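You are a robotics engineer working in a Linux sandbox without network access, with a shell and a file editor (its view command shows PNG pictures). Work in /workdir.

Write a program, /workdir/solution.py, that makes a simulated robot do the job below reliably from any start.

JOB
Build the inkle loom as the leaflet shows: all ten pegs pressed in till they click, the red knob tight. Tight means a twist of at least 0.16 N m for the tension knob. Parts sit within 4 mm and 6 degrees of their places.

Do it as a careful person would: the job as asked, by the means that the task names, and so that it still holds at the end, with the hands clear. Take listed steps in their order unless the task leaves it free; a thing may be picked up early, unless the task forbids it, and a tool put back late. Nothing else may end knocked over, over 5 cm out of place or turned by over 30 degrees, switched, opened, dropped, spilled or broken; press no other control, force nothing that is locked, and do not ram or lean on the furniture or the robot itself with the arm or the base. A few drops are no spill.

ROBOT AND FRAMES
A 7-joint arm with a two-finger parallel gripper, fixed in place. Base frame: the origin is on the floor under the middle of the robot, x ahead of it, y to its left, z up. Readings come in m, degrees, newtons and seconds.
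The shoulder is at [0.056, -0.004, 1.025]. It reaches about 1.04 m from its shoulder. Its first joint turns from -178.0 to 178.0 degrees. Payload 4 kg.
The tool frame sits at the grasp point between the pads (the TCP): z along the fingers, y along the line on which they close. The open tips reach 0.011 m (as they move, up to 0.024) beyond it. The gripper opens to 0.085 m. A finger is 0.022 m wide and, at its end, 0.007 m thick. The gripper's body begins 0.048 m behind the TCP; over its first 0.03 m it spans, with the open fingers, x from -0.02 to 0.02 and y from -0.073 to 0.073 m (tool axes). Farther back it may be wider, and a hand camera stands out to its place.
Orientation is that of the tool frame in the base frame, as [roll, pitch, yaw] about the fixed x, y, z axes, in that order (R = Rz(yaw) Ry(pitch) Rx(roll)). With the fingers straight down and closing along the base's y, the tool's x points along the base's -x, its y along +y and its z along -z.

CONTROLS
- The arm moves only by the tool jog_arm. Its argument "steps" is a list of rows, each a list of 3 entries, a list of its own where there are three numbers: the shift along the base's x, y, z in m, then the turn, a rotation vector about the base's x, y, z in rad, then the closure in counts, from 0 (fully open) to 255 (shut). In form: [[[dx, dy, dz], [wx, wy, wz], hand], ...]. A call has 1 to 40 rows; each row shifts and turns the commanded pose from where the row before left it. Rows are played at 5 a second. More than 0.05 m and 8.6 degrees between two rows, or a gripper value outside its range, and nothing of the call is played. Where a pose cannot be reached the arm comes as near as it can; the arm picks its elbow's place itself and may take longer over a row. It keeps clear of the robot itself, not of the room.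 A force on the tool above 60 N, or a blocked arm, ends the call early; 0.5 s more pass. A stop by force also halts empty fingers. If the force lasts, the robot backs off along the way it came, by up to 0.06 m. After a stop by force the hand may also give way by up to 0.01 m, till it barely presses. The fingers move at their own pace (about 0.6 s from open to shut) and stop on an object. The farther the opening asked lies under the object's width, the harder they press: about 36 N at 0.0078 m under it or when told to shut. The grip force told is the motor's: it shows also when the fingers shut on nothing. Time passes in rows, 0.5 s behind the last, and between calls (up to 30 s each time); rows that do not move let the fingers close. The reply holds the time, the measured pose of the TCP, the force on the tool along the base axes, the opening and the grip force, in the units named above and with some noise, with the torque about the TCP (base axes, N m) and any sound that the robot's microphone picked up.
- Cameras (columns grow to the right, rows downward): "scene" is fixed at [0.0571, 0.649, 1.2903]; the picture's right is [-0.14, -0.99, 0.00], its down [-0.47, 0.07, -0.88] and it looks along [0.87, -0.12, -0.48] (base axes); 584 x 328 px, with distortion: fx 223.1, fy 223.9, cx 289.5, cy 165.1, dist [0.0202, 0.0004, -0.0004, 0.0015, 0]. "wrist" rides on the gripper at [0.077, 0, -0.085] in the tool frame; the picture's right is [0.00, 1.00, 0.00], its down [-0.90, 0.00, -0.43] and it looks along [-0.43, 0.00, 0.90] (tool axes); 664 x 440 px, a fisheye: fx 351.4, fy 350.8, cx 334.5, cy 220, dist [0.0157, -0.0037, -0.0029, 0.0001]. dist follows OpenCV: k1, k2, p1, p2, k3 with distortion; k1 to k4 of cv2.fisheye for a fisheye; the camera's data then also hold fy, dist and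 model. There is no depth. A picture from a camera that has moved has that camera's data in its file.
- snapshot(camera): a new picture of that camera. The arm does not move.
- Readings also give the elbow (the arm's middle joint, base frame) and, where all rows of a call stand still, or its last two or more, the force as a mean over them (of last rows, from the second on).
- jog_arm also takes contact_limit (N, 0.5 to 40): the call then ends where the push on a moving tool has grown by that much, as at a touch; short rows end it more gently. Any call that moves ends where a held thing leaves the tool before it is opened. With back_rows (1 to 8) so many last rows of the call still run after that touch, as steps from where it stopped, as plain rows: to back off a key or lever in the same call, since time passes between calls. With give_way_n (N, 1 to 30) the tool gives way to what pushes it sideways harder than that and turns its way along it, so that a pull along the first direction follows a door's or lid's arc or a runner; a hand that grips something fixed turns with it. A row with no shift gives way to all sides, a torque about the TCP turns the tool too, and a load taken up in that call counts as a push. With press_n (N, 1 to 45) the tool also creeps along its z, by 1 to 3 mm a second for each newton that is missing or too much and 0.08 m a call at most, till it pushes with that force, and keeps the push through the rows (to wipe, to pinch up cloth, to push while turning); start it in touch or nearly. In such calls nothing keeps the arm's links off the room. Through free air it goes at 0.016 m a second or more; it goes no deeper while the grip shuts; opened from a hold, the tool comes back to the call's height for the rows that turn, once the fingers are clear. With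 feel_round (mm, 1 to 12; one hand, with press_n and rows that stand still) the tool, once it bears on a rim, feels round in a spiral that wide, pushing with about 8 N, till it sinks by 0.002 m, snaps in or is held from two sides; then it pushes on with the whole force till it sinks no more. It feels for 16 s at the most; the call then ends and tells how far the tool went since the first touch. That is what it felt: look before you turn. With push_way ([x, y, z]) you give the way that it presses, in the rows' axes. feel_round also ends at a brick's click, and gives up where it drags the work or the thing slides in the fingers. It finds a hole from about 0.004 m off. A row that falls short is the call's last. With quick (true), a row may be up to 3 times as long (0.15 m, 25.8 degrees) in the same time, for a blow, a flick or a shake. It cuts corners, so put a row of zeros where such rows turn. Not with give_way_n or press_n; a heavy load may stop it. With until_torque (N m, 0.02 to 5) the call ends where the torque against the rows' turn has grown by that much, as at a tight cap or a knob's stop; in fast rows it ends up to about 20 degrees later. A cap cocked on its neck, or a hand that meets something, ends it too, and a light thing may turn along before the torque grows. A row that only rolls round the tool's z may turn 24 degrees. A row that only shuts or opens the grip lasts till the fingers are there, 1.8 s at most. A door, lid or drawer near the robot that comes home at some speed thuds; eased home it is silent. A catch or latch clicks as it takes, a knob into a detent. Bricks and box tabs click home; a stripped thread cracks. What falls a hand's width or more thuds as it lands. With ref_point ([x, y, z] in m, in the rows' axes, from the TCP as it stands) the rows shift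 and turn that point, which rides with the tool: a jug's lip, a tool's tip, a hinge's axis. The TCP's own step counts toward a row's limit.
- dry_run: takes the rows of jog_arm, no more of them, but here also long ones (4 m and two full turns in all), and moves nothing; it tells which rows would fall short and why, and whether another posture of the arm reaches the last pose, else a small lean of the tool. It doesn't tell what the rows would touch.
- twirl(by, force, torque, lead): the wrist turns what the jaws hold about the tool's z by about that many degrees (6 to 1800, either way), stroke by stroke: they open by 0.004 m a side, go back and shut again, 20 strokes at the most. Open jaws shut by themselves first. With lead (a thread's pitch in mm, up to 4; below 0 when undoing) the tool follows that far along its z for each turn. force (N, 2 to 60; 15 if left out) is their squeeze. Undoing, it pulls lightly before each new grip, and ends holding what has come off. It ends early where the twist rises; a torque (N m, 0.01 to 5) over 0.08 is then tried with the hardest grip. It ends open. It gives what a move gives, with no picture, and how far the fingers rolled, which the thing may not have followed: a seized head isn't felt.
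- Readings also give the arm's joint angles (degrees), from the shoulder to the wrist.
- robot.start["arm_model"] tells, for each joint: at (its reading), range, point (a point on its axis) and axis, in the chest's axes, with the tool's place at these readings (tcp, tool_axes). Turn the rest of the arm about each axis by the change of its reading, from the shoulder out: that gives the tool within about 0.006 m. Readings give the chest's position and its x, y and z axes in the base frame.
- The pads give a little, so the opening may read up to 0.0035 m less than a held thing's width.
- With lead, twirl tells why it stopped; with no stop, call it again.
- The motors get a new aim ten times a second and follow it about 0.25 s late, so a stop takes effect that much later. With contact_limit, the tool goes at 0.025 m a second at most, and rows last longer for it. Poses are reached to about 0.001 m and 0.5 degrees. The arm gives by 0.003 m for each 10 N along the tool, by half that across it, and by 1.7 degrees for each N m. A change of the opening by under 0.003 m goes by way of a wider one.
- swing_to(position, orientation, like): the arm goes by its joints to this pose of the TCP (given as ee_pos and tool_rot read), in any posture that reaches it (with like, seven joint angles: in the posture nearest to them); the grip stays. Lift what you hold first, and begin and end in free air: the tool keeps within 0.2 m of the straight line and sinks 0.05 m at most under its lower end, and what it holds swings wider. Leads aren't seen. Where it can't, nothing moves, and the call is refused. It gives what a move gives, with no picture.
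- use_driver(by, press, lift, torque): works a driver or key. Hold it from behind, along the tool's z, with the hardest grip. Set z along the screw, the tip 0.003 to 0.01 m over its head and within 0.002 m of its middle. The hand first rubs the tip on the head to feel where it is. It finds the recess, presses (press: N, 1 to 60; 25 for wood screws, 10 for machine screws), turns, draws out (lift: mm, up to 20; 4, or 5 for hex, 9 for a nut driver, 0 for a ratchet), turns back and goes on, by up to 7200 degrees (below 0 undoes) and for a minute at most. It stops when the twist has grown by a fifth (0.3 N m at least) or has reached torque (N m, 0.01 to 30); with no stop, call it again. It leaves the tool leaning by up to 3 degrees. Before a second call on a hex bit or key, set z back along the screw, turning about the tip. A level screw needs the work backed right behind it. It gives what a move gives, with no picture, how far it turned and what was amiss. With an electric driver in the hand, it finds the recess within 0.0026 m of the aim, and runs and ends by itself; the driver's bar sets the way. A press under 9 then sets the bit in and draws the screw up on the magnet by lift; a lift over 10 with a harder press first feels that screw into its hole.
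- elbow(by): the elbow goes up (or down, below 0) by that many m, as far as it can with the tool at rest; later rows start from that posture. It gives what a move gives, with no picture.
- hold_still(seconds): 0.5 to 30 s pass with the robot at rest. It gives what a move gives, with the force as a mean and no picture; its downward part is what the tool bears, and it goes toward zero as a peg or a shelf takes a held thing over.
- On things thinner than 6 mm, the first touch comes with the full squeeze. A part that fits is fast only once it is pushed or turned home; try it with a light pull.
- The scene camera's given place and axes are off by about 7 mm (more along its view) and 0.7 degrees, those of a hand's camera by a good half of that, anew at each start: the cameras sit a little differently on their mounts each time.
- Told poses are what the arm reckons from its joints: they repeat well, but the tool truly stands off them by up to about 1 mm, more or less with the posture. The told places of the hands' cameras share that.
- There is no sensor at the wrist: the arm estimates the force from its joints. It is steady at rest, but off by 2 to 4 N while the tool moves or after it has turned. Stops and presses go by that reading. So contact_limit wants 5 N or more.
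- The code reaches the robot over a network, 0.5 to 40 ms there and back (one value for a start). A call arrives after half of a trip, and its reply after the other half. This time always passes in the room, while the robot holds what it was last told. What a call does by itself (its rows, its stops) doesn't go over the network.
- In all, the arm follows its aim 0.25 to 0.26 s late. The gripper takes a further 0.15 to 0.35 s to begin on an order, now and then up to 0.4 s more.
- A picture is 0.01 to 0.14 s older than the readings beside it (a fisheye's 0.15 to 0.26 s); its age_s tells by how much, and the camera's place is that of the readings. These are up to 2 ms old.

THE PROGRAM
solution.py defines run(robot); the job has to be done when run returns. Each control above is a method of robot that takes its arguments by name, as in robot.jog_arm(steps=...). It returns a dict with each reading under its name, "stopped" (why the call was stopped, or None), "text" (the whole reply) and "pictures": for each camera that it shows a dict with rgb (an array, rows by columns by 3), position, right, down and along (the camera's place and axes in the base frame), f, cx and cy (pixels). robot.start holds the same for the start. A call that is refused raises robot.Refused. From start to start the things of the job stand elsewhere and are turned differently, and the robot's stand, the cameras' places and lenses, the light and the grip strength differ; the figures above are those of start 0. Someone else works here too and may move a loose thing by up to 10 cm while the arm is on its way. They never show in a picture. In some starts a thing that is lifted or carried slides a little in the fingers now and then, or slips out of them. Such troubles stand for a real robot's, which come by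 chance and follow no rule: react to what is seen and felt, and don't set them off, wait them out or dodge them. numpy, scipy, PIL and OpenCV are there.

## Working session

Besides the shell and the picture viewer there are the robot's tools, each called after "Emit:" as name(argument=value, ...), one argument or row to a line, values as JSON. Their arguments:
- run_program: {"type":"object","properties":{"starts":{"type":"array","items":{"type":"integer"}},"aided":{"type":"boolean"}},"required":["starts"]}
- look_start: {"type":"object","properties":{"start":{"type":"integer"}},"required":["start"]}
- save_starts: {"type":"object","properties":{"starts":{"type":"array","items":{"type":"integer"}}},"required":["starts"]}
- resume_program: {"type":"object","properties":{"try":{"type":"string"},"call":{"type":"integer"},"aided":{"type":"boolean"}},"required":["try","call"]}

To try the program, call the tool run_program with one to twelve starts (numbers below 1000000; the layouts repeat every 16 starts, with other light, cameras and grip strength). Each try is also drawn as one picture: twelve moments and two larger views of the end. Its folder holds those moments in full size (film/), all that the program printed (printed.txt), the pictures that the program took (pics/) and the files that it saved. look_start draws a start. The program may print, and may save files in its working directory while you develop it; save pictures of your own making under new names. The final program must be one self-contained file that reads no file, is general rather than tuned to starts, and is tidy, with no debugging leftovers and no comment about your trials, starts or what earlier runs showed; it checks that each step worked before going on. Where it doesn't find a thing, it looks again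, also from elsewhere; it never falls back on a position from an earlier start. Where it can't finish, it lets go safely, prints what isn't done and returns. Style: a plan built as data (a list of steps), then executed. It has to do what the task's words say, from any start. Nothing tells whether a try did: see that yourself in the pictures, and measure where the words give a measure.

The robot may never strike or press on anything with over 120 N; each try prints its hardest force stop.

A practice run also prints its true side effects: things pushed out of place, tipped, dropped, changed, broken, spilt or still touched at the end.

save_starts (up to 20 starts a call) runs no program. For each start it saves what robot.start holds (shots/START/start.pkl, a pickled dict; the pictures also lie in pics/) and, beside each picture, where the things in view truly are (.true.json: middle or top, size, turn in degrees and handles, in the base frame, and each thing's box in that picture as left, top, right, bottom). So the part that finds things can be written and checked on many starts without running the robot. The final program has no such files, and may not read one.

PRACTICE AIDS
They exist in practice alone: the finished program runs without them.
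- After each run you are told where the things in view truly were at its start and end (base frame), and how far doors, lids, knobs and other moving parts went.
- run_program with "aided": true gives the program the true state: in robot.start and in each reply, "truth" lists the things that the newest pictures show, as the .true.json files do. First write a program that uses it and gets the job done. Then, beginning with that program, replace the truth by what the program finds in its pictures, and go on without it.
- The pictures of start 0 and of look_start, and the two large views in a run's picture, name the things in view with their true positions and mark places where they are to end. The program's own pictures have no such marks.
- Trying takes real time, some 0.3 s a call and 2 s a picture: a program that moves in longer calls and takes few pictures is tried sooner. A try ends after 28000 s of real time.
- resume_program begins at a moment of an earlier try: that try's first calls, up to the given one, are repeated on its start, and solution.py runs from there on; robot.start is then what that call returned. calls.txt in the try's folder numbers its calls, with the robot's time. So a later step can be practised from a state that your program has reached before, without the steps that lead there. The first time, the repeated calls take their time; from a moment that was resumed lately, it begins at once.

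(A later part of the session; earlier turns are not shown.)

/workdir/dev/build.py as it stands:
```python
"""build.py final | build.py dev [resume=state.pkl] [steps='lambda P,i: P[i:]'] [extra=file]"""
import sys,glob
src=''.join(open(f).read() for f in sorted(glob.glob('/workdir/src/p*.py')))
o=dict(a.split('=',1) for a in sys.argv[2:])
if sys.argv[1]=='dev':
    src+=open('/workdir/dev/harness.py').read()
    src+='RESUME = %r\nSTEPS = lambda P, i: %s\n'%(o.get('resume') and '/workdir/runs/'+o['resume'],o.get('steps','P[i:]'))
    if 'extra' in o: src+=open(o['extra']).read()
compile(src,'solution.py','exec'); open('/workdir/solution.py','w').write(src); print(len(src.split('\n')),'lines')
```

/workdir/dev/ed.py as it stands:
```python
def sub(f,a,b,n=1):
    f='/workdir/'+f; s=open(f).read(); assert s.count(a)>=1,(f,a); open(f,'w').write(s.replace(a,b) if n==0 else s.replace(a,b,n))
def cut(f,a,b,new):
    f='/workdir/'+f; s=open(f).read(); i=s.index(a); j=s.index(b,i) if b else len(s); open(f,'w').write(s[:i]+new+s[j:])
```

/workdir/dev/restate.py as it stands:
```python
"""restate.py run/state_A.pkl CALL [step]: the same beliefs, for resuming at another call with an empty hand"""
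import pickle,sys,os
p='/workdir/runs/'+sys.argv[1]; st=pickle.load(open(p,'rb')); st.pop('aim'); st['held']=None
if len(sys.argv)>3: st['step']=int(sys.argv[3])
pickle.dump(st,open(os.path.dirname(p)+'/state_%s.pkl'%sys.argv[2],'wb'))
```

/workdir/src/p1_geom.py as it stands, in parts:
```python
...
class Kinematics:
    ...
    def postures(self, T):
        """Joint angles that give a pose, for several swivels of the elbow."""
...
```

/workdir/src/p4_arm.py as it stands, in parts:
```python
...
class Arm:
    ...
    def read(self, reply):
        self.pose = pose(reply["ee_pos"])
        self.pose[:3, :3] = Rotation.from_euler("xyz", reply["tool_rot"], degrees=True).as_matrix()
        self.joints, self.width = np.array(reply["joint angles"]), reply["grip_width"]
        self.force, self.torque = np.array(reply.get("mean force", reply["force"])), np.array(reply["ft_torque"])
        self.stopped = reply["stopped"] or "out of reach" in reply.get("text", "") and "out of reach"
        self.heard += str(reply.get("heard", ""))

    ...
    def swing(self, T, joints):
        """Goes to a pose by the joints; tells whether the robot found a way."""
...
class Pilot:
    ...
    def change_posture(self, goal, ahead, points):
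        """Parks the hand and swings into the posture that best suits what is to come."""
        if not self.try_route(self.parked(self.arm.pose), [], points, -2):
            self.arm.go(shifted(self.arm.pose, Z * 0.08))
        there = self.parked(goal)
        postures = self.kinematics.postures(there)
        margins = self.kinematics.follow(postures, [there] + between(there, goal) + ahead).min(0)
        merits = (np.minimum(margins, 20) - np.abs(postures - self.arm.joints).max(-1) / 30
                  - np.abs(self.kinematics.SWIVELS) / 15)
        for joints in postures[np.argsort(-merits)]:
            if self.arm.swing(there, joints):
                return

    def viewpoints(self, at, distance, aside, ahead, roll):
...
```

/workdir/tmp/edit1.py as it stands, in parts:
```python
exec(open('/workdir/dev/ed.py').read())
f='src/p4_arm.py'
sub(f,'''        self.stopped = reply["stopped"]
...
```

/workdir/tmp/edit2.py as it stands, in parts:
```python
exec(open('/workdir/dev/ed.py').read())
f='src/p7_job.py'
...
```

```bash
cd /workdir && ls tmp/x_*; cat tmp/x_pinch.py 2>/dev/null; ls runs | grep -E '03[6-9]'; grep -v "pic \|fit#" runs/037_start87/log.txt | cut -c1-150 | sed -n 1,70p
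```

```text
tmp/x_drop.py
tmp/x_drop_peg.py
tmp/x_knob.py
tmp/x_knob2.py
tmp/x_nudge.py
tmp/x_pinch.py
tmp/x_post.py
tmp/x_servo.py
tmp/x_top.py
tmp/x_z.py
def pinch(self):
    arm,room=self.arm,self.room
    self.scout.locate('washer')
    for press,to,opening,tilt in [(12,0.027,0.032,0),(12,0.0263,0.032,0),(12,0.0257,0.032,0),(25,0.0263,0.032,0),(25,0.025,0.032,0),(5,0.027,0.032,0),(0,0.0265,0.032,0)]:
        T=room.loose['washer']; T[2,3]=room.mat[2,3]+0.001
        holds=[make_hold((0,0),h,tilt,0.0005,0.028,opening-0.028,0) for h in range(0,360,10)]
        hold=min(holds,key=lambda h:norm(turn_between(arm.pose,T@h.tool)))
        arm.opening=opening; self.pilot.travel(backed(T@hold.tool,HOVER)); arm.picture()
        p=arm.picture(); room.loose['washer']=T=levelled('washer',fit(SHAPES['washer'],T,[p],(0.004,0.004,0.0002,0.1,0.1,1),(12,6,3,1)).pose)
        grasp=T@hold.tool; self.reach(grasp)
        if press: arm.play(still=6,press_n=press)
        else: arm.go(shifted(grasp,Z*-0.004))
        z0=arm.pose[2,3]; arm.opening=to
        if press: arm.play(still=6,press_n=press)
        else: arm.play(still=6)
        w1,z1,g=arm.width,arm.pose[2,3],arm.force[2]
        arm.play(between(arm.aim,shifted(arm.aim,Z*0.02),0.005)); w2=arm.width; p=arm.picture(); a=[(t['centre'],t['tilt']) for t in p.truth if 'washer' in t['name']]; arm.grip(0); w3=arm.width
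        p=arm.picture(); print('RESULT',press,to,opening,tilt,'z',round(z0*1000,1),round(z1*1000,1),'w',w1,w2,w3,a,[(t['centre'],t['tilt']) for t in p.truth if 'washer' in t['name']])
        arm.feel(shifted(grasp,Z*0.002)); self.release(hold)
PINCH=Step('pinch',pinch)
036_start87
037_start87
038_start87
039_start86
    c101 t147.9  init<<module> n1  [210.2 543.6 844.9] F [ 0.1 -2.  -0.3] w56.1 q [ 18  42 -15  85  12  54 -16]   
STEP -1 pinch call 101 t 147.9 cpu 0
    c102 t149.4  try_route<travel n4  [218.9 478.3 855.8] F [-1.8  0.4  1.2] w84.7 q [ 55  29  24 123  49  14 -59]   
    c105 t152.4  try_route<travel n5  [273.2 452.5 855.2] F [-2.2 -0.9  0.4] w84.7 q [-32  38 -47 121  28  11 -14]   
  recognise#12 washer [1, 2] 1 of 1 cpu 0.4
       [-42.1 -99.6 -32.8]  err [ 1.   0.1 -0.6] yaw -0.0/-31 tilt 0.0/0
    c108 t155.0  try_route<travel n4  [208.4 545.5 845.2] F [-1.8 -1.1 -0.5] w34.3 q [ 14  43 -21  85  17  55 -20]   
    c111 t156.7  reach<pinch n2  [208.2 545.  797.2] F [-1.6 -0.5  2.1] w34.3 q [ 15  47 -20  87  19  49 -21]   
    c112 t158.4  feel<reach n6 {'contact_limit': 9} [208.2 545.1 775. ] F [ 1.9 -0.2 -1.5] w34.3 q [ 16  49 -19  88  20  46 -22]   
    c113 t160.7  pinch<attempt n6 {'press_n': 20} [207.9 546.  773.9] F [-0.6 -5.4 17.8] w35.2 q [ 16  49 -18  88  20  46 -22]   
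    c114 t163.6  pinch<attempt n6 {'press_n': 20} [208.5 549.1 776.8] F [-1.  -3.  20.1] w0.0 q [ 16  49 -18  87  20  46 -22]   
    c115 t164.4  pinch<attempt n1  [207.9 543.1 777. ] F [0.  1.6 3. ] w0.0 q [ 16  49 -18  88  19  46 -22]   
    c116 t165.1  grip<pinch n1  [207.9 542.8 777. ] F [0.  1.1 3. ] w0.0 q [ 16  49 -18  88  19  46 -22]   
RESULT 20 0 0.034 0 z 773.9 776.8 w 0.0 0.0 0.0 [([0.532, 0.239, 0.752], 0)]
    c119 t166.6  pinch<attempt n1  [207.9 542.9 777. ] F [-0.2 -3.2  6.2] w0.0 q [ 16  49 -18  88  19  47 -22]   
    c120 t168.2  grip<release n1  [207.9 542.8 776.9] F [0.1 0.4 0.3] w34.1 q [ 16  49 -18  88  19  47 -22]   
    c121 t169.8  release<pinch n2  [207.5 543.3 843.8] F [-0.1 -0.4 -1.4] w34.1 q [ 15  43 -20  85  17  55 -20]   
    c122 t171.3  try_route<travel n1  [207.4 543.3 843. ] F [-0.5 -0.6 -2.1] w34.1 q [ 15  43 -20  85  17  55 -20]   
    c125 t173.0  reach<pinch n2  [207.9 545.2 796.7] F [ 0.6 -0.6 -1.8] w34.1 q [ 16  47 -18  87  18  49 -21]   
    c126 t174.7  feel<reach n6 {'contact_limit': 9} [207.5 545.1 774.5] F [-0.7 -1.3 -0.6] w34.1 q [ 16  49 -18  87  19  46 -22]   
    c127 t176.5  pinch<attempt n6 {'press_n': 6} [207.6 545.5 774.3] F [-1.3 -3.6  5.8] w34.1 q [ 16  49 -18  88  19  46 -22]   
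    c128 t178.9  pinch<attempt n6 {'press_n': 6} [208.  545.6 776.6] F [-0.6 -0.7  7.6] w24.4 q [ 16  49 -18  88  19  46 -21]   
    c129 t179.6  pinch<attempt n1  [207.8 545.  783. ] F [-0.1  0.2  0.4] w24.4 q [ 16  48 -18  88  18  47 -21]   
    c130 t180.9  grip<pinch n1  [207.7 545.  782.9] F [-0.1  0.6 -0.1] w0.0 q [ 17  49 -18  87  18  48 -21]   
RESULT 6 0.025 0.034 0 z 774.3 776.6 w 0.0244 0.0244 0.0 [([0.533, 0.239, 0.752], 0)]
    c133 t182.4  pinch<attempt n1  [207.7 545.  776.8] F [-1.7  0.   2. ] w0.0 q [ 16  49 -18  88  18  46 -21]   
    c134 t183.5  grip<release n1  [207.7 545.3 775.7] F [-1.7  0.4  1.5] w34.1 q [ 16  49 -18  88  18  46 -21]   
    c135 t185.2  release<pinch n2  [208.1 545.3 845. ] F [-0.4 -1.   0.6] w34.1 q [ 15  43 -19  85  16  55 -19]   
    c136 t185.9  try_route<travel n1  [208.  545.3 843.4] F [-0.4 -0.7  0.4] w34.1 q [ 15  43 -19  85  16  55 -19]   
    c139 t188.4  reach<pinch n2  [208.6 544.9 797.7] F [-0.8  0.3 -0.5] w34.1 q [ 16  47 -18  87  17  49 -20]   
    c140 t190.1  feel<reach n6 {'contact_limit': 9} [208.7 545.7 775.7] F [ 0.8 -1.4  1.1] w34.1 q [ 17  49 -17  88  18  46 -20]   
    c141 t191.8  pinch<attempt n6 {'press_n': 15} [208.7 546.2 774. ] F [-1.3 -4.  14.2] w34.3 q [ 17  49 -17  88  18  46 -20]   
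    c142 t194.1  pinch<attempt n6 {'press_n': 15} [209.7 547.4 776. ] F [ 1.7 -1.3 15.1] w24.9 q [ 16  49 -17  88  18  46 -20]   
    c143 t195.1  pinch<attempt n1  [206.8 545.2 777.4] F [-0.1 -0.8  0.9] w24.0 q [ 17  49 -17  88  18  46 -21]  stopped in row 1: the held thing left
TROUBLE c143 p7 a move was cut short (stopped in row 1: the held thing left the tool; the commanded pose is now the measured one)
pinch: a move was cut short (stopped in row 1: the held thing left the tool; the commanded pose is now the measured one)
    c144 t197.3  try_route<travel n8  [ 239.7  612.5 1055.4] F [0.1 0.1 0.4] w85.1 q [ 11  25 -23  80  14  52 -10]   
    c147 t200.1  try_route<travel n6  [170.4 522.6 848.5] F [0.4 0.3 1. ] w85.1 q [ 51  31  10 118  60  19 -68]   
    c150 t202.9  try_route<travel n5  [226.3 504.  847.6] F [-0.2 -1.1  1.9] w85.1 q [-22  41 -47 117  33  12 -19]   
  recognise#33 washer [9, 10] 1 of 1 cpu 0.3
       [-41.7 -98.2 -33. ]  err [ 1.4  0.2 -1. ] yaw 0.0/-30 tilt 0.0/0
    c153 t205.5  try_route<travel n4  [208.2 546.4 845.6] F [-0.6  0.1  1.5] w34.1 q [ 12  44 -26  84  22  56 -23]   
    c156 t207.2  reach<pinch n2  [208.  547.2 797.6] F [ 1.3 -1.   1.7] w34.1 q [ 13  48 -24  86  23  50 -24]   
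    c157 t208.9  feel<reach n6 {'contact_limit': 9} [208.3 546.2 775.1] F [-1.8  0.6 -0.9] w34.1 q [ 13  50 -23  87  24  47 -25]   
    c158 t210.6  pinch<attempt n6 {'press_n': 20} [207.9 547.3 774. ] F [-3.5 -5.1 16.5] w35.2 q [ 14  50 -22  87  24  47 -25]   
    c159 t217.1  pinch<attempt n6 {'press_n': 20} [209.7 550.2 776.7] F [-0.6 -1.3 20.1] w0.0 q [ 14  50 -22  87  24  48 -25]   
    c160 t218.1  pinch<attempt n1  [206.7 544.4 776.7] F [-2.1  1.8  2.2] w0.0 q [ 14  50 -22  88  23  47 -25]   
    c161 t218.8  grip<pinch n1  [206.6 544.3 776.7] F [-2.   1.5  2.5] w0.0 q [ 14  50 -22  88  23  47 -25]   
RESULT 20 0 0.034 0 z 774.0 776.7 w 0.0 0.0 0.0 [([0.534, 0.241, 0.752], 0)]
    c164 t220.2  pinch<attempt n1  [206.8 544.5 776.7] F [-3.6 -0.9  4.5] w0.0 q [ 14  50 -22  87  23  48 -25]   
    c165 t221.8  grip<release n1  [206.6 544.2 776.7] F [-2.1  0.4 -0.5] w34.1 q [ 14  50 -22  88  23  48 -25]   
    c166 t223.4  release<pinch n2  [207.9 545.6 843.8] F [-1.3 -0.  -1. ] w34.1 q [ 13  44 -24  84  20  56 -23]   
    c167 t225.0  try_route<travel n1  [207.9 545.6 842.6] F [-1.6  0.4 -1.1] w34.1 q [ 13  44 -24  84  20  56 -23]   
    c170 t226.7  reach<pinch n2  [207.7 546.7 796.1] F [-0.4  1.2 -1.2] w34.1 q [ 13  48 -23  86  22  50 -23]   
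    c171 t228.4  feel<reach n6 {'contact_limit': 9} [207.9 546.5 774.2] F [-2.1  0.6  2.1] w34.1 q [ 14  50 -22  87  22  47 -24]   
    c172 t230.1  pinch<attempt n6 {'press_n': 6} [207.8 546.5 774.1] F [-2.6 -0.6  5.2] w34.1 q [ 14  50 -22  87  23  47 -24]   
    c173 t233.6  pinch<attempt n6 {'press_n': 6} [208.  547.3 776.5] F [-3.2 -0.5  6.1] w25.3 q [ 14  50 -22  87  22  47 -24]   
    c174 t234.3  pinch<attempt n1  [209.1 547.5 785.2] F [ 0.9 -2.1  0.6] w25.3 q [ 14  49 -22  87  22  48 -24]   
    c175 t235.5  grip<pinch n1  [208.7 547.2 784.7] F [ 0.4 -1.5  0.6] w0.0 q [ 14  49 -22  87  22  48 -24]   
RESULT 6 0.025 0.034 0 z 774.1 776.5 w 0.0253 0.0253 0.0 [([0.534, 0.24, 0.752], 0)]
    c178 t236.9  pinch<attempt n1  [207.8 548.2 777. ] F [-1.6 -1.   2.8] w0.0 q [ 14  50 -22  87  22  48 -24]   
    c179 t238.1  grip<release n1  [207.8 548.1 776.9] F [-1.3 -0.4  1. ] w34.1 q [ 14  50 -22  87  22  48 -24]   
    c180 t239.0  release<pinch n2  [208.2 547.6 846.4] F [-1.6 -0.8 -0.4] w34.1 q [ 14  44 -23  84  20  56 -22]   
    c181 t239.7  try_route<travel n1  [208.2 547.8 844.8] F [-1.6 -1.7  0.7] w34.1 q [ 14  44 -23  84  20  56 -22]   
    c184 t241.4  reach<pinch n2  [208.5 548.  796.4] F [-0.6  1.   1.9] w34.1 q [ 14  48 -21  86  21  50 -23]   
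    c185 t243.1  feel<reach n6 {'contact_limit': 9} [209.1 547.8 774.2] F [-0.6 -1.3 -1.2] w34.1 q [ 15  50 -20  87  22  47 -24]   
    c186 t244.9  pinch<attempt n6 {'press_n': 15} [208.7 548.1 773.8] F [-1.9 -5.2 13.2] w34.8 q [ 15  50 -20  87  22  47 -24]   
    c187 t247.2  pinch<attempt n6 {'press_n': 15} [208.4 549.9 776.6] F [-3.1 -4.8 15.4] w23.5 q [ 15  50 -21  87  22  47 -23]   
    c188 t248.1  pinch<attempt n1  [208.7 546.6 777. ] F [-0.5 -0.8 -2.2] w26.8 q [ 15  50 -20  87  21  47 -23]  stopped in row 1: the held thing left
TROUBLE c188 p15 a move was cut short (stopped in row 1: the held thing left the tool; the commanded pose is now the measured one)
```

```bash
cd /workdir && python3 - <<'E'
exec(open('dev/ed.py').read())
sub('src/p4_arm.py','''        for joints in postures[np.argsort(-merits)]:
            if self.arm.swing(there, joints):
                return
''','''        best, *others = postures[np.argsort(-merits)]
        if not self.arm.swing(there, best) and any(self.arm.swing(there, joints) for joints in others):
            self.arm.swing(there, best)
''')
sub('src/p4_arm.py','"""Parks the hand and swings into the posture that best suits what is to come."""','"""Parks the hand and swings into the posture that best suits what is to come, if need be by way of another."""')
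E
cat tmp/x_drop.py; echo ------; cat tmp/x_drop_peg.py; python3 dev/restate.py 035_start84/state_541.pkl 625; python3 dev/build.py dev resume=035_start84/state_625.pkl "steps=P[17:]"
```

```text
import random
_rng=random.Random(); _armed={}
_bring=Builder.bring; _armrun=Arm.run
def bring(self,goal):
    key=D['step']
    if key not in _armed and goal.lead[2]!=0.05 or (key not in _armed and self.held=='block'):
        _rng.seed(str((key,SEED,self.room.mat[0,3].round(3)))); _armed[key]=_rng.random()<CHANCE(key)
    try: _bring(self,goal)
    finally:
        if key in _armed: _armed[key]=False
def armrun(self,path):
    if not _armed.get(D.get('step')): return _armrun(self,path)
    k=_rng.randint(1,len(path)); full=between(self.aim,path[0])+path[1:]
    if k>2 and not self.play(full[:k-2]): raise Trouble("real stop")
    self.opening=min(0.085,self.width+0.008); self.play(full[max(k-2,0):k+1],still=2); self.opening=0; self.play(still=5)
    r=self.robot.snapshot(camera='scene'); b=D['builder']; c=self.pose[:3,3]
    print('DROP',b.held,'row',k,'of',len(path),'from',carry(inv(b.room.base),c)*1000,self.heard[-8:],[(carry(inv(b.room.base),t['centre'])*1000,round(t['yaw']+45),t['tilt']) for t in r['truth'] if t['name']==_TN.get(kind_of(b.held),b.held) and (kind_of(b.held)!='peg' or abs(t['yaw']+45)>2 or not any(abs(t['centre'][2]-z)<0.002 for z in (0.763,0.813,0.853,0.893,0.933,0.973)))])
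    raise Trouble('forced drop')
Builder.bring=bring; Arm.run=armrun
_attempt2=attempt
def attempt(builder,step,refusal):
    ok=_attempt2(builder,step,refusal)
    if not ok: print('FAILED STEP',step.words)
    return ok or 'peg' in step.words or 'mortise' in step.words
SEED=1; CHANCE=lambda k: 1 if k<8 else 0.6
------
import random
_rng=random.Random(); _armed={}
_bring=Builder.bring; _armrun=Arm.run
def bring(self,goal):
    key=D['step']
    if key not in _armed and goal.lead[2]!=0.05 or (key not in _armed and self.held=='block'):
        _rng.seed(str((key,SEED,self.room.mat[0,3].round(3)))); _armed[key]=_rng.random()<CHANCE(key)
    try: _bring(self,goal)
    finally:
        if key in _armed: _armed[key]=False
def armrun(self,path):
    if not _armed.get(D.get('step')): return _armrun(self,path)
    k=_rng.randint(1,len(path)); full=between(self.aim,path[0])+path[1:]
    if k>2: self.play(full[:k-2])
    self.opening=min(0.085,self.width+0.008); self.play(full[max(k-2,0):k+1],still=2); self.opening=0; self.play(still=5)
    r=self.robot.snapshot(camera='scene'); b=D['builder']; c=self.pose[:3,3]
    print('DROP',b.held,'row',k,'of',len(path),'from',carry(inv(b.room.base),c)*1000,self.heard[-8:],[(carry(inv(b.room.base),t['centre'])*1000,round(t['yaw']+45),t['tilt']) for t in r['truth'] if t['name']==_TN.get(kind_of(b.held),b.held) and (kind_of(b.held)!='peg' or abs(t['yaw']+45)>2 or not any(abs(t['centre'][2]-z)<0.002 for z in (0.763,0.813,0.853,0.893,0.933,0.973)))])
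    raise Trouble('forced drop')
Builder.bring=bring; Arm.run=armrun
_attempt2=attempt
def attempt(builder,step,refusal):
    ok=_attempt2(builder,step,refusal)
    if not ok: print('FAILED STEP',step.words)
    return ok or 'peg' in step.words or 'mortise' in step.words
SEED=1; CHANCE=lambda k: 1 if k<8 else 0.6
CHANCE=lambda k: k>=8
1793 lines
```

Emit:
resume_program(
  try="035_start84",
  call=625,
  aided=true,
)

```text
start 84: the program ran to its end; ended at 1347 s after 276 calls; force stops 0; side effects: none; picture: runs/041_start84/film.png
truly, at the start (base frame, m): short post middle [0.781, 0.03, 0.758], turned 120.0 degrees; tall post middle [0.899, -0.069, 0.758], turned -45.0 degrees; medium post middle [0.82, -0.046, 0.758], turned -45.0 degrees; tension block middle [0.461, 0.174, 0.762], turned -60.0 degrees; brass washer middle [0.569, 0.131, 0.76], turned -45.0 degrees; warp peg middle [0.294, 0.421, 0.763], turned -45.0 degrees; warp peg middle [0.323, 0.392, 0.763], turned -45.0 degrees; warp peg middle [0.353, 0.362, 0.763], turned -45.0 degrees; warp peg middle [0.383, 0.332, 0.763], turned -45.0 degrees; warp peg middle [0.412, 0.302, 0.763], turned -45.0 degrees; warp peg middle [0.386, 0.513, 0.763], turned -45.0 degrees; warp peg middle [0.415, 0.483, 0.763], turned -45.0 degrees; warp peg middle [0.445, 0.454, 0.763], turned -45.0 degrees; warp peg middle [0.475, 0.424, 0.763], turned -45.0 degrees; warp peg middle [0.504, 0.394, 0.763], turned -45.0 degrees; tension knob middle [0.365, 0.214, 0.748], turned 90.0 degrees
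truly, at the end (base frame, m): short post middle [0.589, 0.353, 0.816], turned -45.0 degrees; tall post middle [0.648, 0.292, 0.876], turned -45.0 degrees; medium post middle [0.779, 0.161, 0.836], turned -45.0 degrees; tension block middle [0.696, 0.205, 0.796], turned -46.0 degrees; warp peg middle [0.753, 0.135, 0.813], turned -45.0 degrees; warp peg middle [0.614, 0.187, 0.759], turned -161.0 degrees; warp peg middle [0.62, 0.264, 0.933], turned -45.0 degrees; warp peg middle [0.621, 0.266, 0.853], turned -45.0 degrees; warp peg middle [0.622, 0.266, 0.813], turned -45.0 degrees; warp peg middle [0.752, 0.134, 0.854], turned -45.0 degrees; warp peg middle [0.62, 0.264, 0.973], turned -45.0 degrees; warp peg middle [0.62, 0.265, 0.893], turned -45.0 degrees; warp peg middle [0.561, 0.326, 0.854], turned -45.0 degrees; warp peg middle [0.561, 0.326, 0.814], turned -45.0 degrees; tension knob middle [0.717, 0.226, 0.817], turned -4.0 degrees; loom base middle [0.671, 0.244, 0.784], turned -45.0 degrees
TROUBLE c635 p3 the peg has moved
TROUBLE c706 p19 a move was cut short (stopped in row 16: the held thing left the tool; the commanded pose is now the measured one)
TROUBLE c747 p32 the peg lies where it cannot be taken
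TROUBLE c802 p45 the peg lies where it cannot be taken
TROUBLE c826 p53 the peg lies where it cannot be taken
TROUBLE c850 p61 the peg lies where it cannot be taken
TROUBLE c874 p69 the peg lies where it cannot be taken
TROUBLE c898 p77 the peg lies where it cannot be taken
Not done: press peg 3 into the medium post; take the hand clear
END t 1347.1 calls 901 pics 78 cpu 72
```

```bash
cd /workdir && grep -v "^    pic\|^twist\|rel left\|twist_in" runs/041_start84/log.txt | cut -c1-170 | sed -n 1,135p | grep -v "try_route<travel"; ls runs/041_start84/pics | tail -3
```

```text
    c626 t906.7  init<<module> n1  [ 208.2  496.9 1081.6] F [0.4 1.7 1.8] w26.4 q [-13  41 -93  90  65  94  87]   
STEP 17 press peg 1 into the medium post call 626 t 906.7 cpu 1
  recognise#38 peg [1, 2] 0 of 1 cpu 1.0
  recognise#203 peg [1, 2] 1 of 1 cpu 3.7
       [-291.9 -262.4  -13.7] sup 0.67 err [  99.9 -120.2    7.8] yaw -136.0/-45 tilt 11.9/90
  pick peg 0 tilt 15 w 0.014 cost 0
  fit#207 confirm peg [1, 2, 3] sup 0.33 n269 moved [ 0.  -0.4 -0. ] [ 0.  -0.  -0.8] err [  99.9 -120.7    7.7] yaw -136.8/-45 tilt 12.1/90
  fit#208 confirm peg [3] sup 0.44 n139 moved [-0.  -1.9  0. ] [-0.   0.   1.2] err [  99.9 -122.5    7.7] yaw -135.7/-45 tilt 12.1/90
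TROUBLE c635 p3 the peg has moved
press peg 1 into the medium post: the peg has moved
  fit#210 refit base [4] sup 1.00 n179 moved [-0.5  0.1  0.2] [ 0. -0.  0.] at [302.3 647.1 785.1] yaw -45.14
  recognise#249 peg [5, 6] 0 of 1 cpu 1.0
  recognise#422 peg [5, 6] 0 of 1 cpu 4.0
  recognise#481 peg [7, 8, 9, 10, 11] 3 of 3 cpu 1.7
       [-391.2 -142.2  -22.1]  err [ 0.6  0.3 -0.1] yaw -45.5/-45 tilt 0.0/90
       [-391.6  -11.7  -21.7]  err [0.4 0.6 0.3] yaw -44.7/-45 tilt 0.0/90
       [ -43.7 -102.8  -27. ]  err [0.2 0.6 0.1] yaw -105.6/75 tilt 0.0/90
  recognise#512 peg [12, 13] 1 of 1 cpu 0.8
       [-391.1 -141.   -22.7]  err [ 0.7  1.5 -0.7] yaw -45.1/-45 tilt 0.0/90
  pick peg 0 tilt 15 w 0.014 cost 0
    c666 t972.1  try_route<change_posture n6  [ -56.6  487.7 1081.1] F [-0.8 -0.3  2.8] w26.7 q [ 12  53 -98  72  42 100 153]   
    c667 t988.3 swing_to swing<change_posture n0 {'like': [119.31023061125279, 40.21957010885199, 100.40947997962263, 90.71622520865202, -45.811410242327185, 82.443852799
  fit#516 confirm peg [12, 13, 14] sup 0.90 n415 moved [-0.1  0.  -0.2] [-0.1 -0.   0.1] err [ 0.6  1.5 -0.9] yaw -45.0/-45 tilt 0.1/90
  fit#517 confirm peg [14] sup 0.89 n138 moved [-0.1 -0.  -0. ] [-0. -0. -0.] err [ 0.5  1.5 -0.9] yaw -45.0/-45 tilt 0.0/90
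    c671 t991.9  reach<pick n2  [-89.5 486.9 800.2] F [ 1.9 -0.6  2.1] w26.7 q [ 110   57   74  119  -78   52 -130]   
    c672 t993.6  feel<reach n6 {'contact_limit': 9} [-89.6 493.5 779.5] F [-0.4  0.2 -0.4] w26.7 q [ 108   60   72  118  -82   52 -128]   
    c673 t994.7  grip<pick n1  [-89.6 493.5 779.4] F [-0.9 -0.1 -0.6] w14.5 q [ 108   60   72  118  -82   52 -128]   
    c674 t995.6  pick<pick n2  [-89.2 493.4 839.6] F [-1.1 -0.4 -1.7] w14.5 q [ 112   54   79  116  -71   55 -135]   
  fit#519 refit peg [15] sup 0.84 n58 moved [0.1 0.4 0.5] [-0.1  0.  -0. ] err [ 0.2  1.6 -0.4] yaw -44.9/-45 tilt 2.1/88
  fit#520 refit base [15] sup 0.96 n268 moved [-0.2  1.2 -0.3] [ 0. -0. -0.] at [302.1 648.2 784.5] yaw -45.18
    c678 t1002.0  press_peg<attempt n2  [437.1 583.5 833. ] F [-1.2  0.2  0.7] w14.5 q [  30   63   60   66  -65   73 -107]   
  fit#522 find_hole hole [16] sup 1.00 n24 moved [ 0.2 -0.5 -0. ] [-0. -0.  0.] 
    c690 t1023.4  grip<release n1  [438.9 617.  834.2] F [-1.7  0.9 -1.3] w26.4 q [  28   65   57   57  -63   74 -114]   
    c691 t1024.3  release<press_peg n2  [438.5 601.2 902.2] F [-1.1 -0.   0.1] w26.4 q [  28   60   60   56  -61   80 -115]   
STEP 18 press peg 2 into the medium post call 691 t 1024.3 cpu 18
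  recognise#553 peg [17, 18] 1 of 1 cpu 0.8
       [ -42.7 -103.7  -26.4]  err [1.  1.  0.1] yaw -104.9/75 tilt 0.0/90
  pick peg 2 tilt 15 w 0.014 cost 60
  fit#557 confirm peg [17, 18, 19] sup 0.98 n414 moved [-0. -0. -0.] [-0.7 -0.  -0. ] err [1.  1.  0.1] yaw -105.0/75 tilt 0.7/90
  fit#558 confirm peg [19] sup 0.96 n138 moved [0.1 0.  0. ] [-0.  0.  0.] err [1.1 1.  0.1] yaw -104.9/75 tilt 0.0/90
    c702 t1047.5  reach<pick n2  [242.1 534.7 801. ] F [-2.   1.3 -0.3] w26.1 q [ 33  40   7 101  12  29 126]   
    c703 t1049.2  feel<reach n6 {'contact_limit': 9} [246.5 537.8 779.1] F [ 1.1 -1.2  0. ] w26.1 q [ 33  43   7 100  13  26 126]   
    c704 t1050.3  grip<pick n1  [246.2 537.5 779.1] F [-0.4 -0.9  1. ] w14.5 q [ 33  43   7 100  13  26 126]   
    c705 t1051.4  pick<pick n2  [245.9 536.8 840. ] F [ 0.1 -1.7 -1.3] w14.5 q [ 32  37   6  98  12  35 128]   
TROUBLE c706 p19 a move was cut short (stopped in row 16: the held thing left the tool; the commanded pose is now the measured one)
press peg 2 into the medium post: a move was cut short (stopped in row 16: the held thing left the tool; the commanded pose is now the measured one)
    c707 t1056.2  grip<release n1  [302.4 546.9 957.8] F [ 1.   1.2 -0.1] w26.1 q [ 35  32  23  84 -10  54  67]   
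    c708 t1057.9  release<recover n2  [ 290.8  536.5 1025.5] F [1.6 0.9 0.5] w26.1 q [36 26 24 79 -7 64 65]   
  fit#560 refit base [20] sup 0.83 n209 moved [-0.1 -1.2  0.2] [-0.  -0.   0.1] at [302.  647.  785.1] yaw -45.11
  recognise#606 peg [21, 22, 23, 24, 25] 2 of 2 cpu 1.6
       [-391.8  -11.5  -22.4]  err [ 0.   0.7 -0.4] yaw -44.9/-45 tilt 0.0/90
       [ -0.  -80.6 -27.4]  err [-0.1  0.1 -1.3] yaw -160.8/-161 tilt 0.0/90
  recognise#637 peg [26, 27] 1 of 1 cpu 0.8
       [  0.5 -79.9 -26.9]  err [ 0.4  0.7 -0.9] yaw -161.0/-161 tilt 0.0/90
  recognise#685 peg [28, 29, 30, 31, 32] 2 of 2 cpu 1.4
       [-391.9  -10.9  -21.8]  err [-0.1  1.2  0.3] yaw -43.8/-45 tilt 0.0/90
       [  0.9 -81.1 -24.1]  err [ 0.8 -0.4  1.9] yaw -161.2/-161 tilt 0.0/90
TROUBLE c747 p32 the peg lies where it cannot be taken
press peg 2 into the medium post: the peg lies where it cannot be taken
  fit#687 refit base [33] sup 1.00 n171 moved [-0.1  0.   0.2] [-0. -0.  0.] at [301.9 647.1 785.1] yaw -45.11
  recognise#718 peg [34, 35] 1 of 1 cpu 0.7
       [-391.3  -11.   -22.8]  err [ 0.4  1.2 -0.8] yaw -45.0/-45 tilt 0.0/90
  pick peg 0 tilt 15 w 0.014 cost 0
  fit#722 confirm peg [34, 35, 36] sup 0.91 n414 moved [0.1 0.  0.1] [-0.4 -0.  -0. ] err [ 0.5  1.2 -0.7] yaw -45.0/-45 tilt 0.4/90
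  fit#723 confirm peg [36] sup 0.88 n138 moved [ 0.1 -0.  -0. ] [-0. -0. -0.] err [ 0.6  1.2 -0.7] yaw -45.1/-45 tilt 0.0/90
    c760 t1126.5  reach<pick n2  [-88.5 617.2 800.2] F [ 0.8 -1.4  1. ] w25.5 q [  88   53   50   93  -55   43 -152]   
    c761 t1128.3  feel<reach n6 {'contact_limit': 9} [-88.7 623.2 779.2] F [ 1.1 -0.4 -0.6] w25.5 q [  87   55   48   92  -57   42 -151]   
    c762 t1129.4  grip<pick n1  [-88.9 623.2 779.3] F [ 0.3 -0.1  0.4] w14.5 q [  87   55   48   92  -57   42 -151]   
    c763 t1130.4  pick<pick n2  [-88.5 623.  839.5] F [ 0.4 -0.1 -0.6] w14.5 q [  89   50   53   90  -51   48 -156]   
  fit#725 refit peg [37] sup 0.85 n57 moved [0.3 0.8 0.7] [ 0.4 -0.  -0.1] err [-0.   1.2 -0.4] yaw -45.1/-45 tilt 1.3/88
  fit#726 refit base [37] sup 0.94 n279 moved [ 0.6  0.8 -0.2] [ 0.   0.  -0.1] at [302.5 647.9 784.7] yaw -45.20
    c767 t1137.3  press_peg<attempt n2  [437.5 582.4 872.3] F [ 1.2  0.9 -0.1] w14.5 q [  25   56   49   63  -52   71 -114]   
  fit#728 find_hole hole [38] sup 1.00 n24 moved [-1.2 -2.1 -0. ] [-0.  0. -0.] 
    c780 t1159.9  grip<release n1  [436.9 617.7 872.7] F [-0.3  0.7 -0.1] w26.1 q [  24   59   47   54  -51   73 -120]   
    c781 t1160.8  release<press_peg n2  [436.6 602.4 941. ] F [-0.4  0.2 -1.1] w26.1 q [  24   54   49   52  -49   80 -121]   
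STEP 19 press peg 3 into the medium post call 781 t 1160.8 cpu 30
  recognise#759 peg [39, 40] 1 of 1 cpu 0.8
       [  0.  -80.6 -26.9]  err [ 0.3  1.  -1.2] yaw -161.2/-161 tilt 0.0/90
  recognise#795 peg [41, 42, 43, 44, 45] 1 of 1 cpu 1.4
       [ -0.1 -81.6 -26. ]  err [ 0.1 -0.  -0.4] yaw -161.4/-161 tilt 0.0/90
TROUBLE c802 p45 the peg lies where it cannot be taken
press peg 3 into the medium post: the peg lies where it cannot be taken
  fit#797 refit base [46] sup 0.93 n156 moved [-0.2 -0.8  0.2] [-0.  -0.   0.2] at [302.2 647.2 785.1] yaw -45.02
  recognise#828 peg [47, 48] 1 of 1 cpu 0.9
       [  0.3 -80.2 -26.8]  err [ 0.5  0.5 -0.8] yaw -160.6/-161 tilt 0.0/90
956_wrist.png
959_wrist.json
959_wrist.png
```

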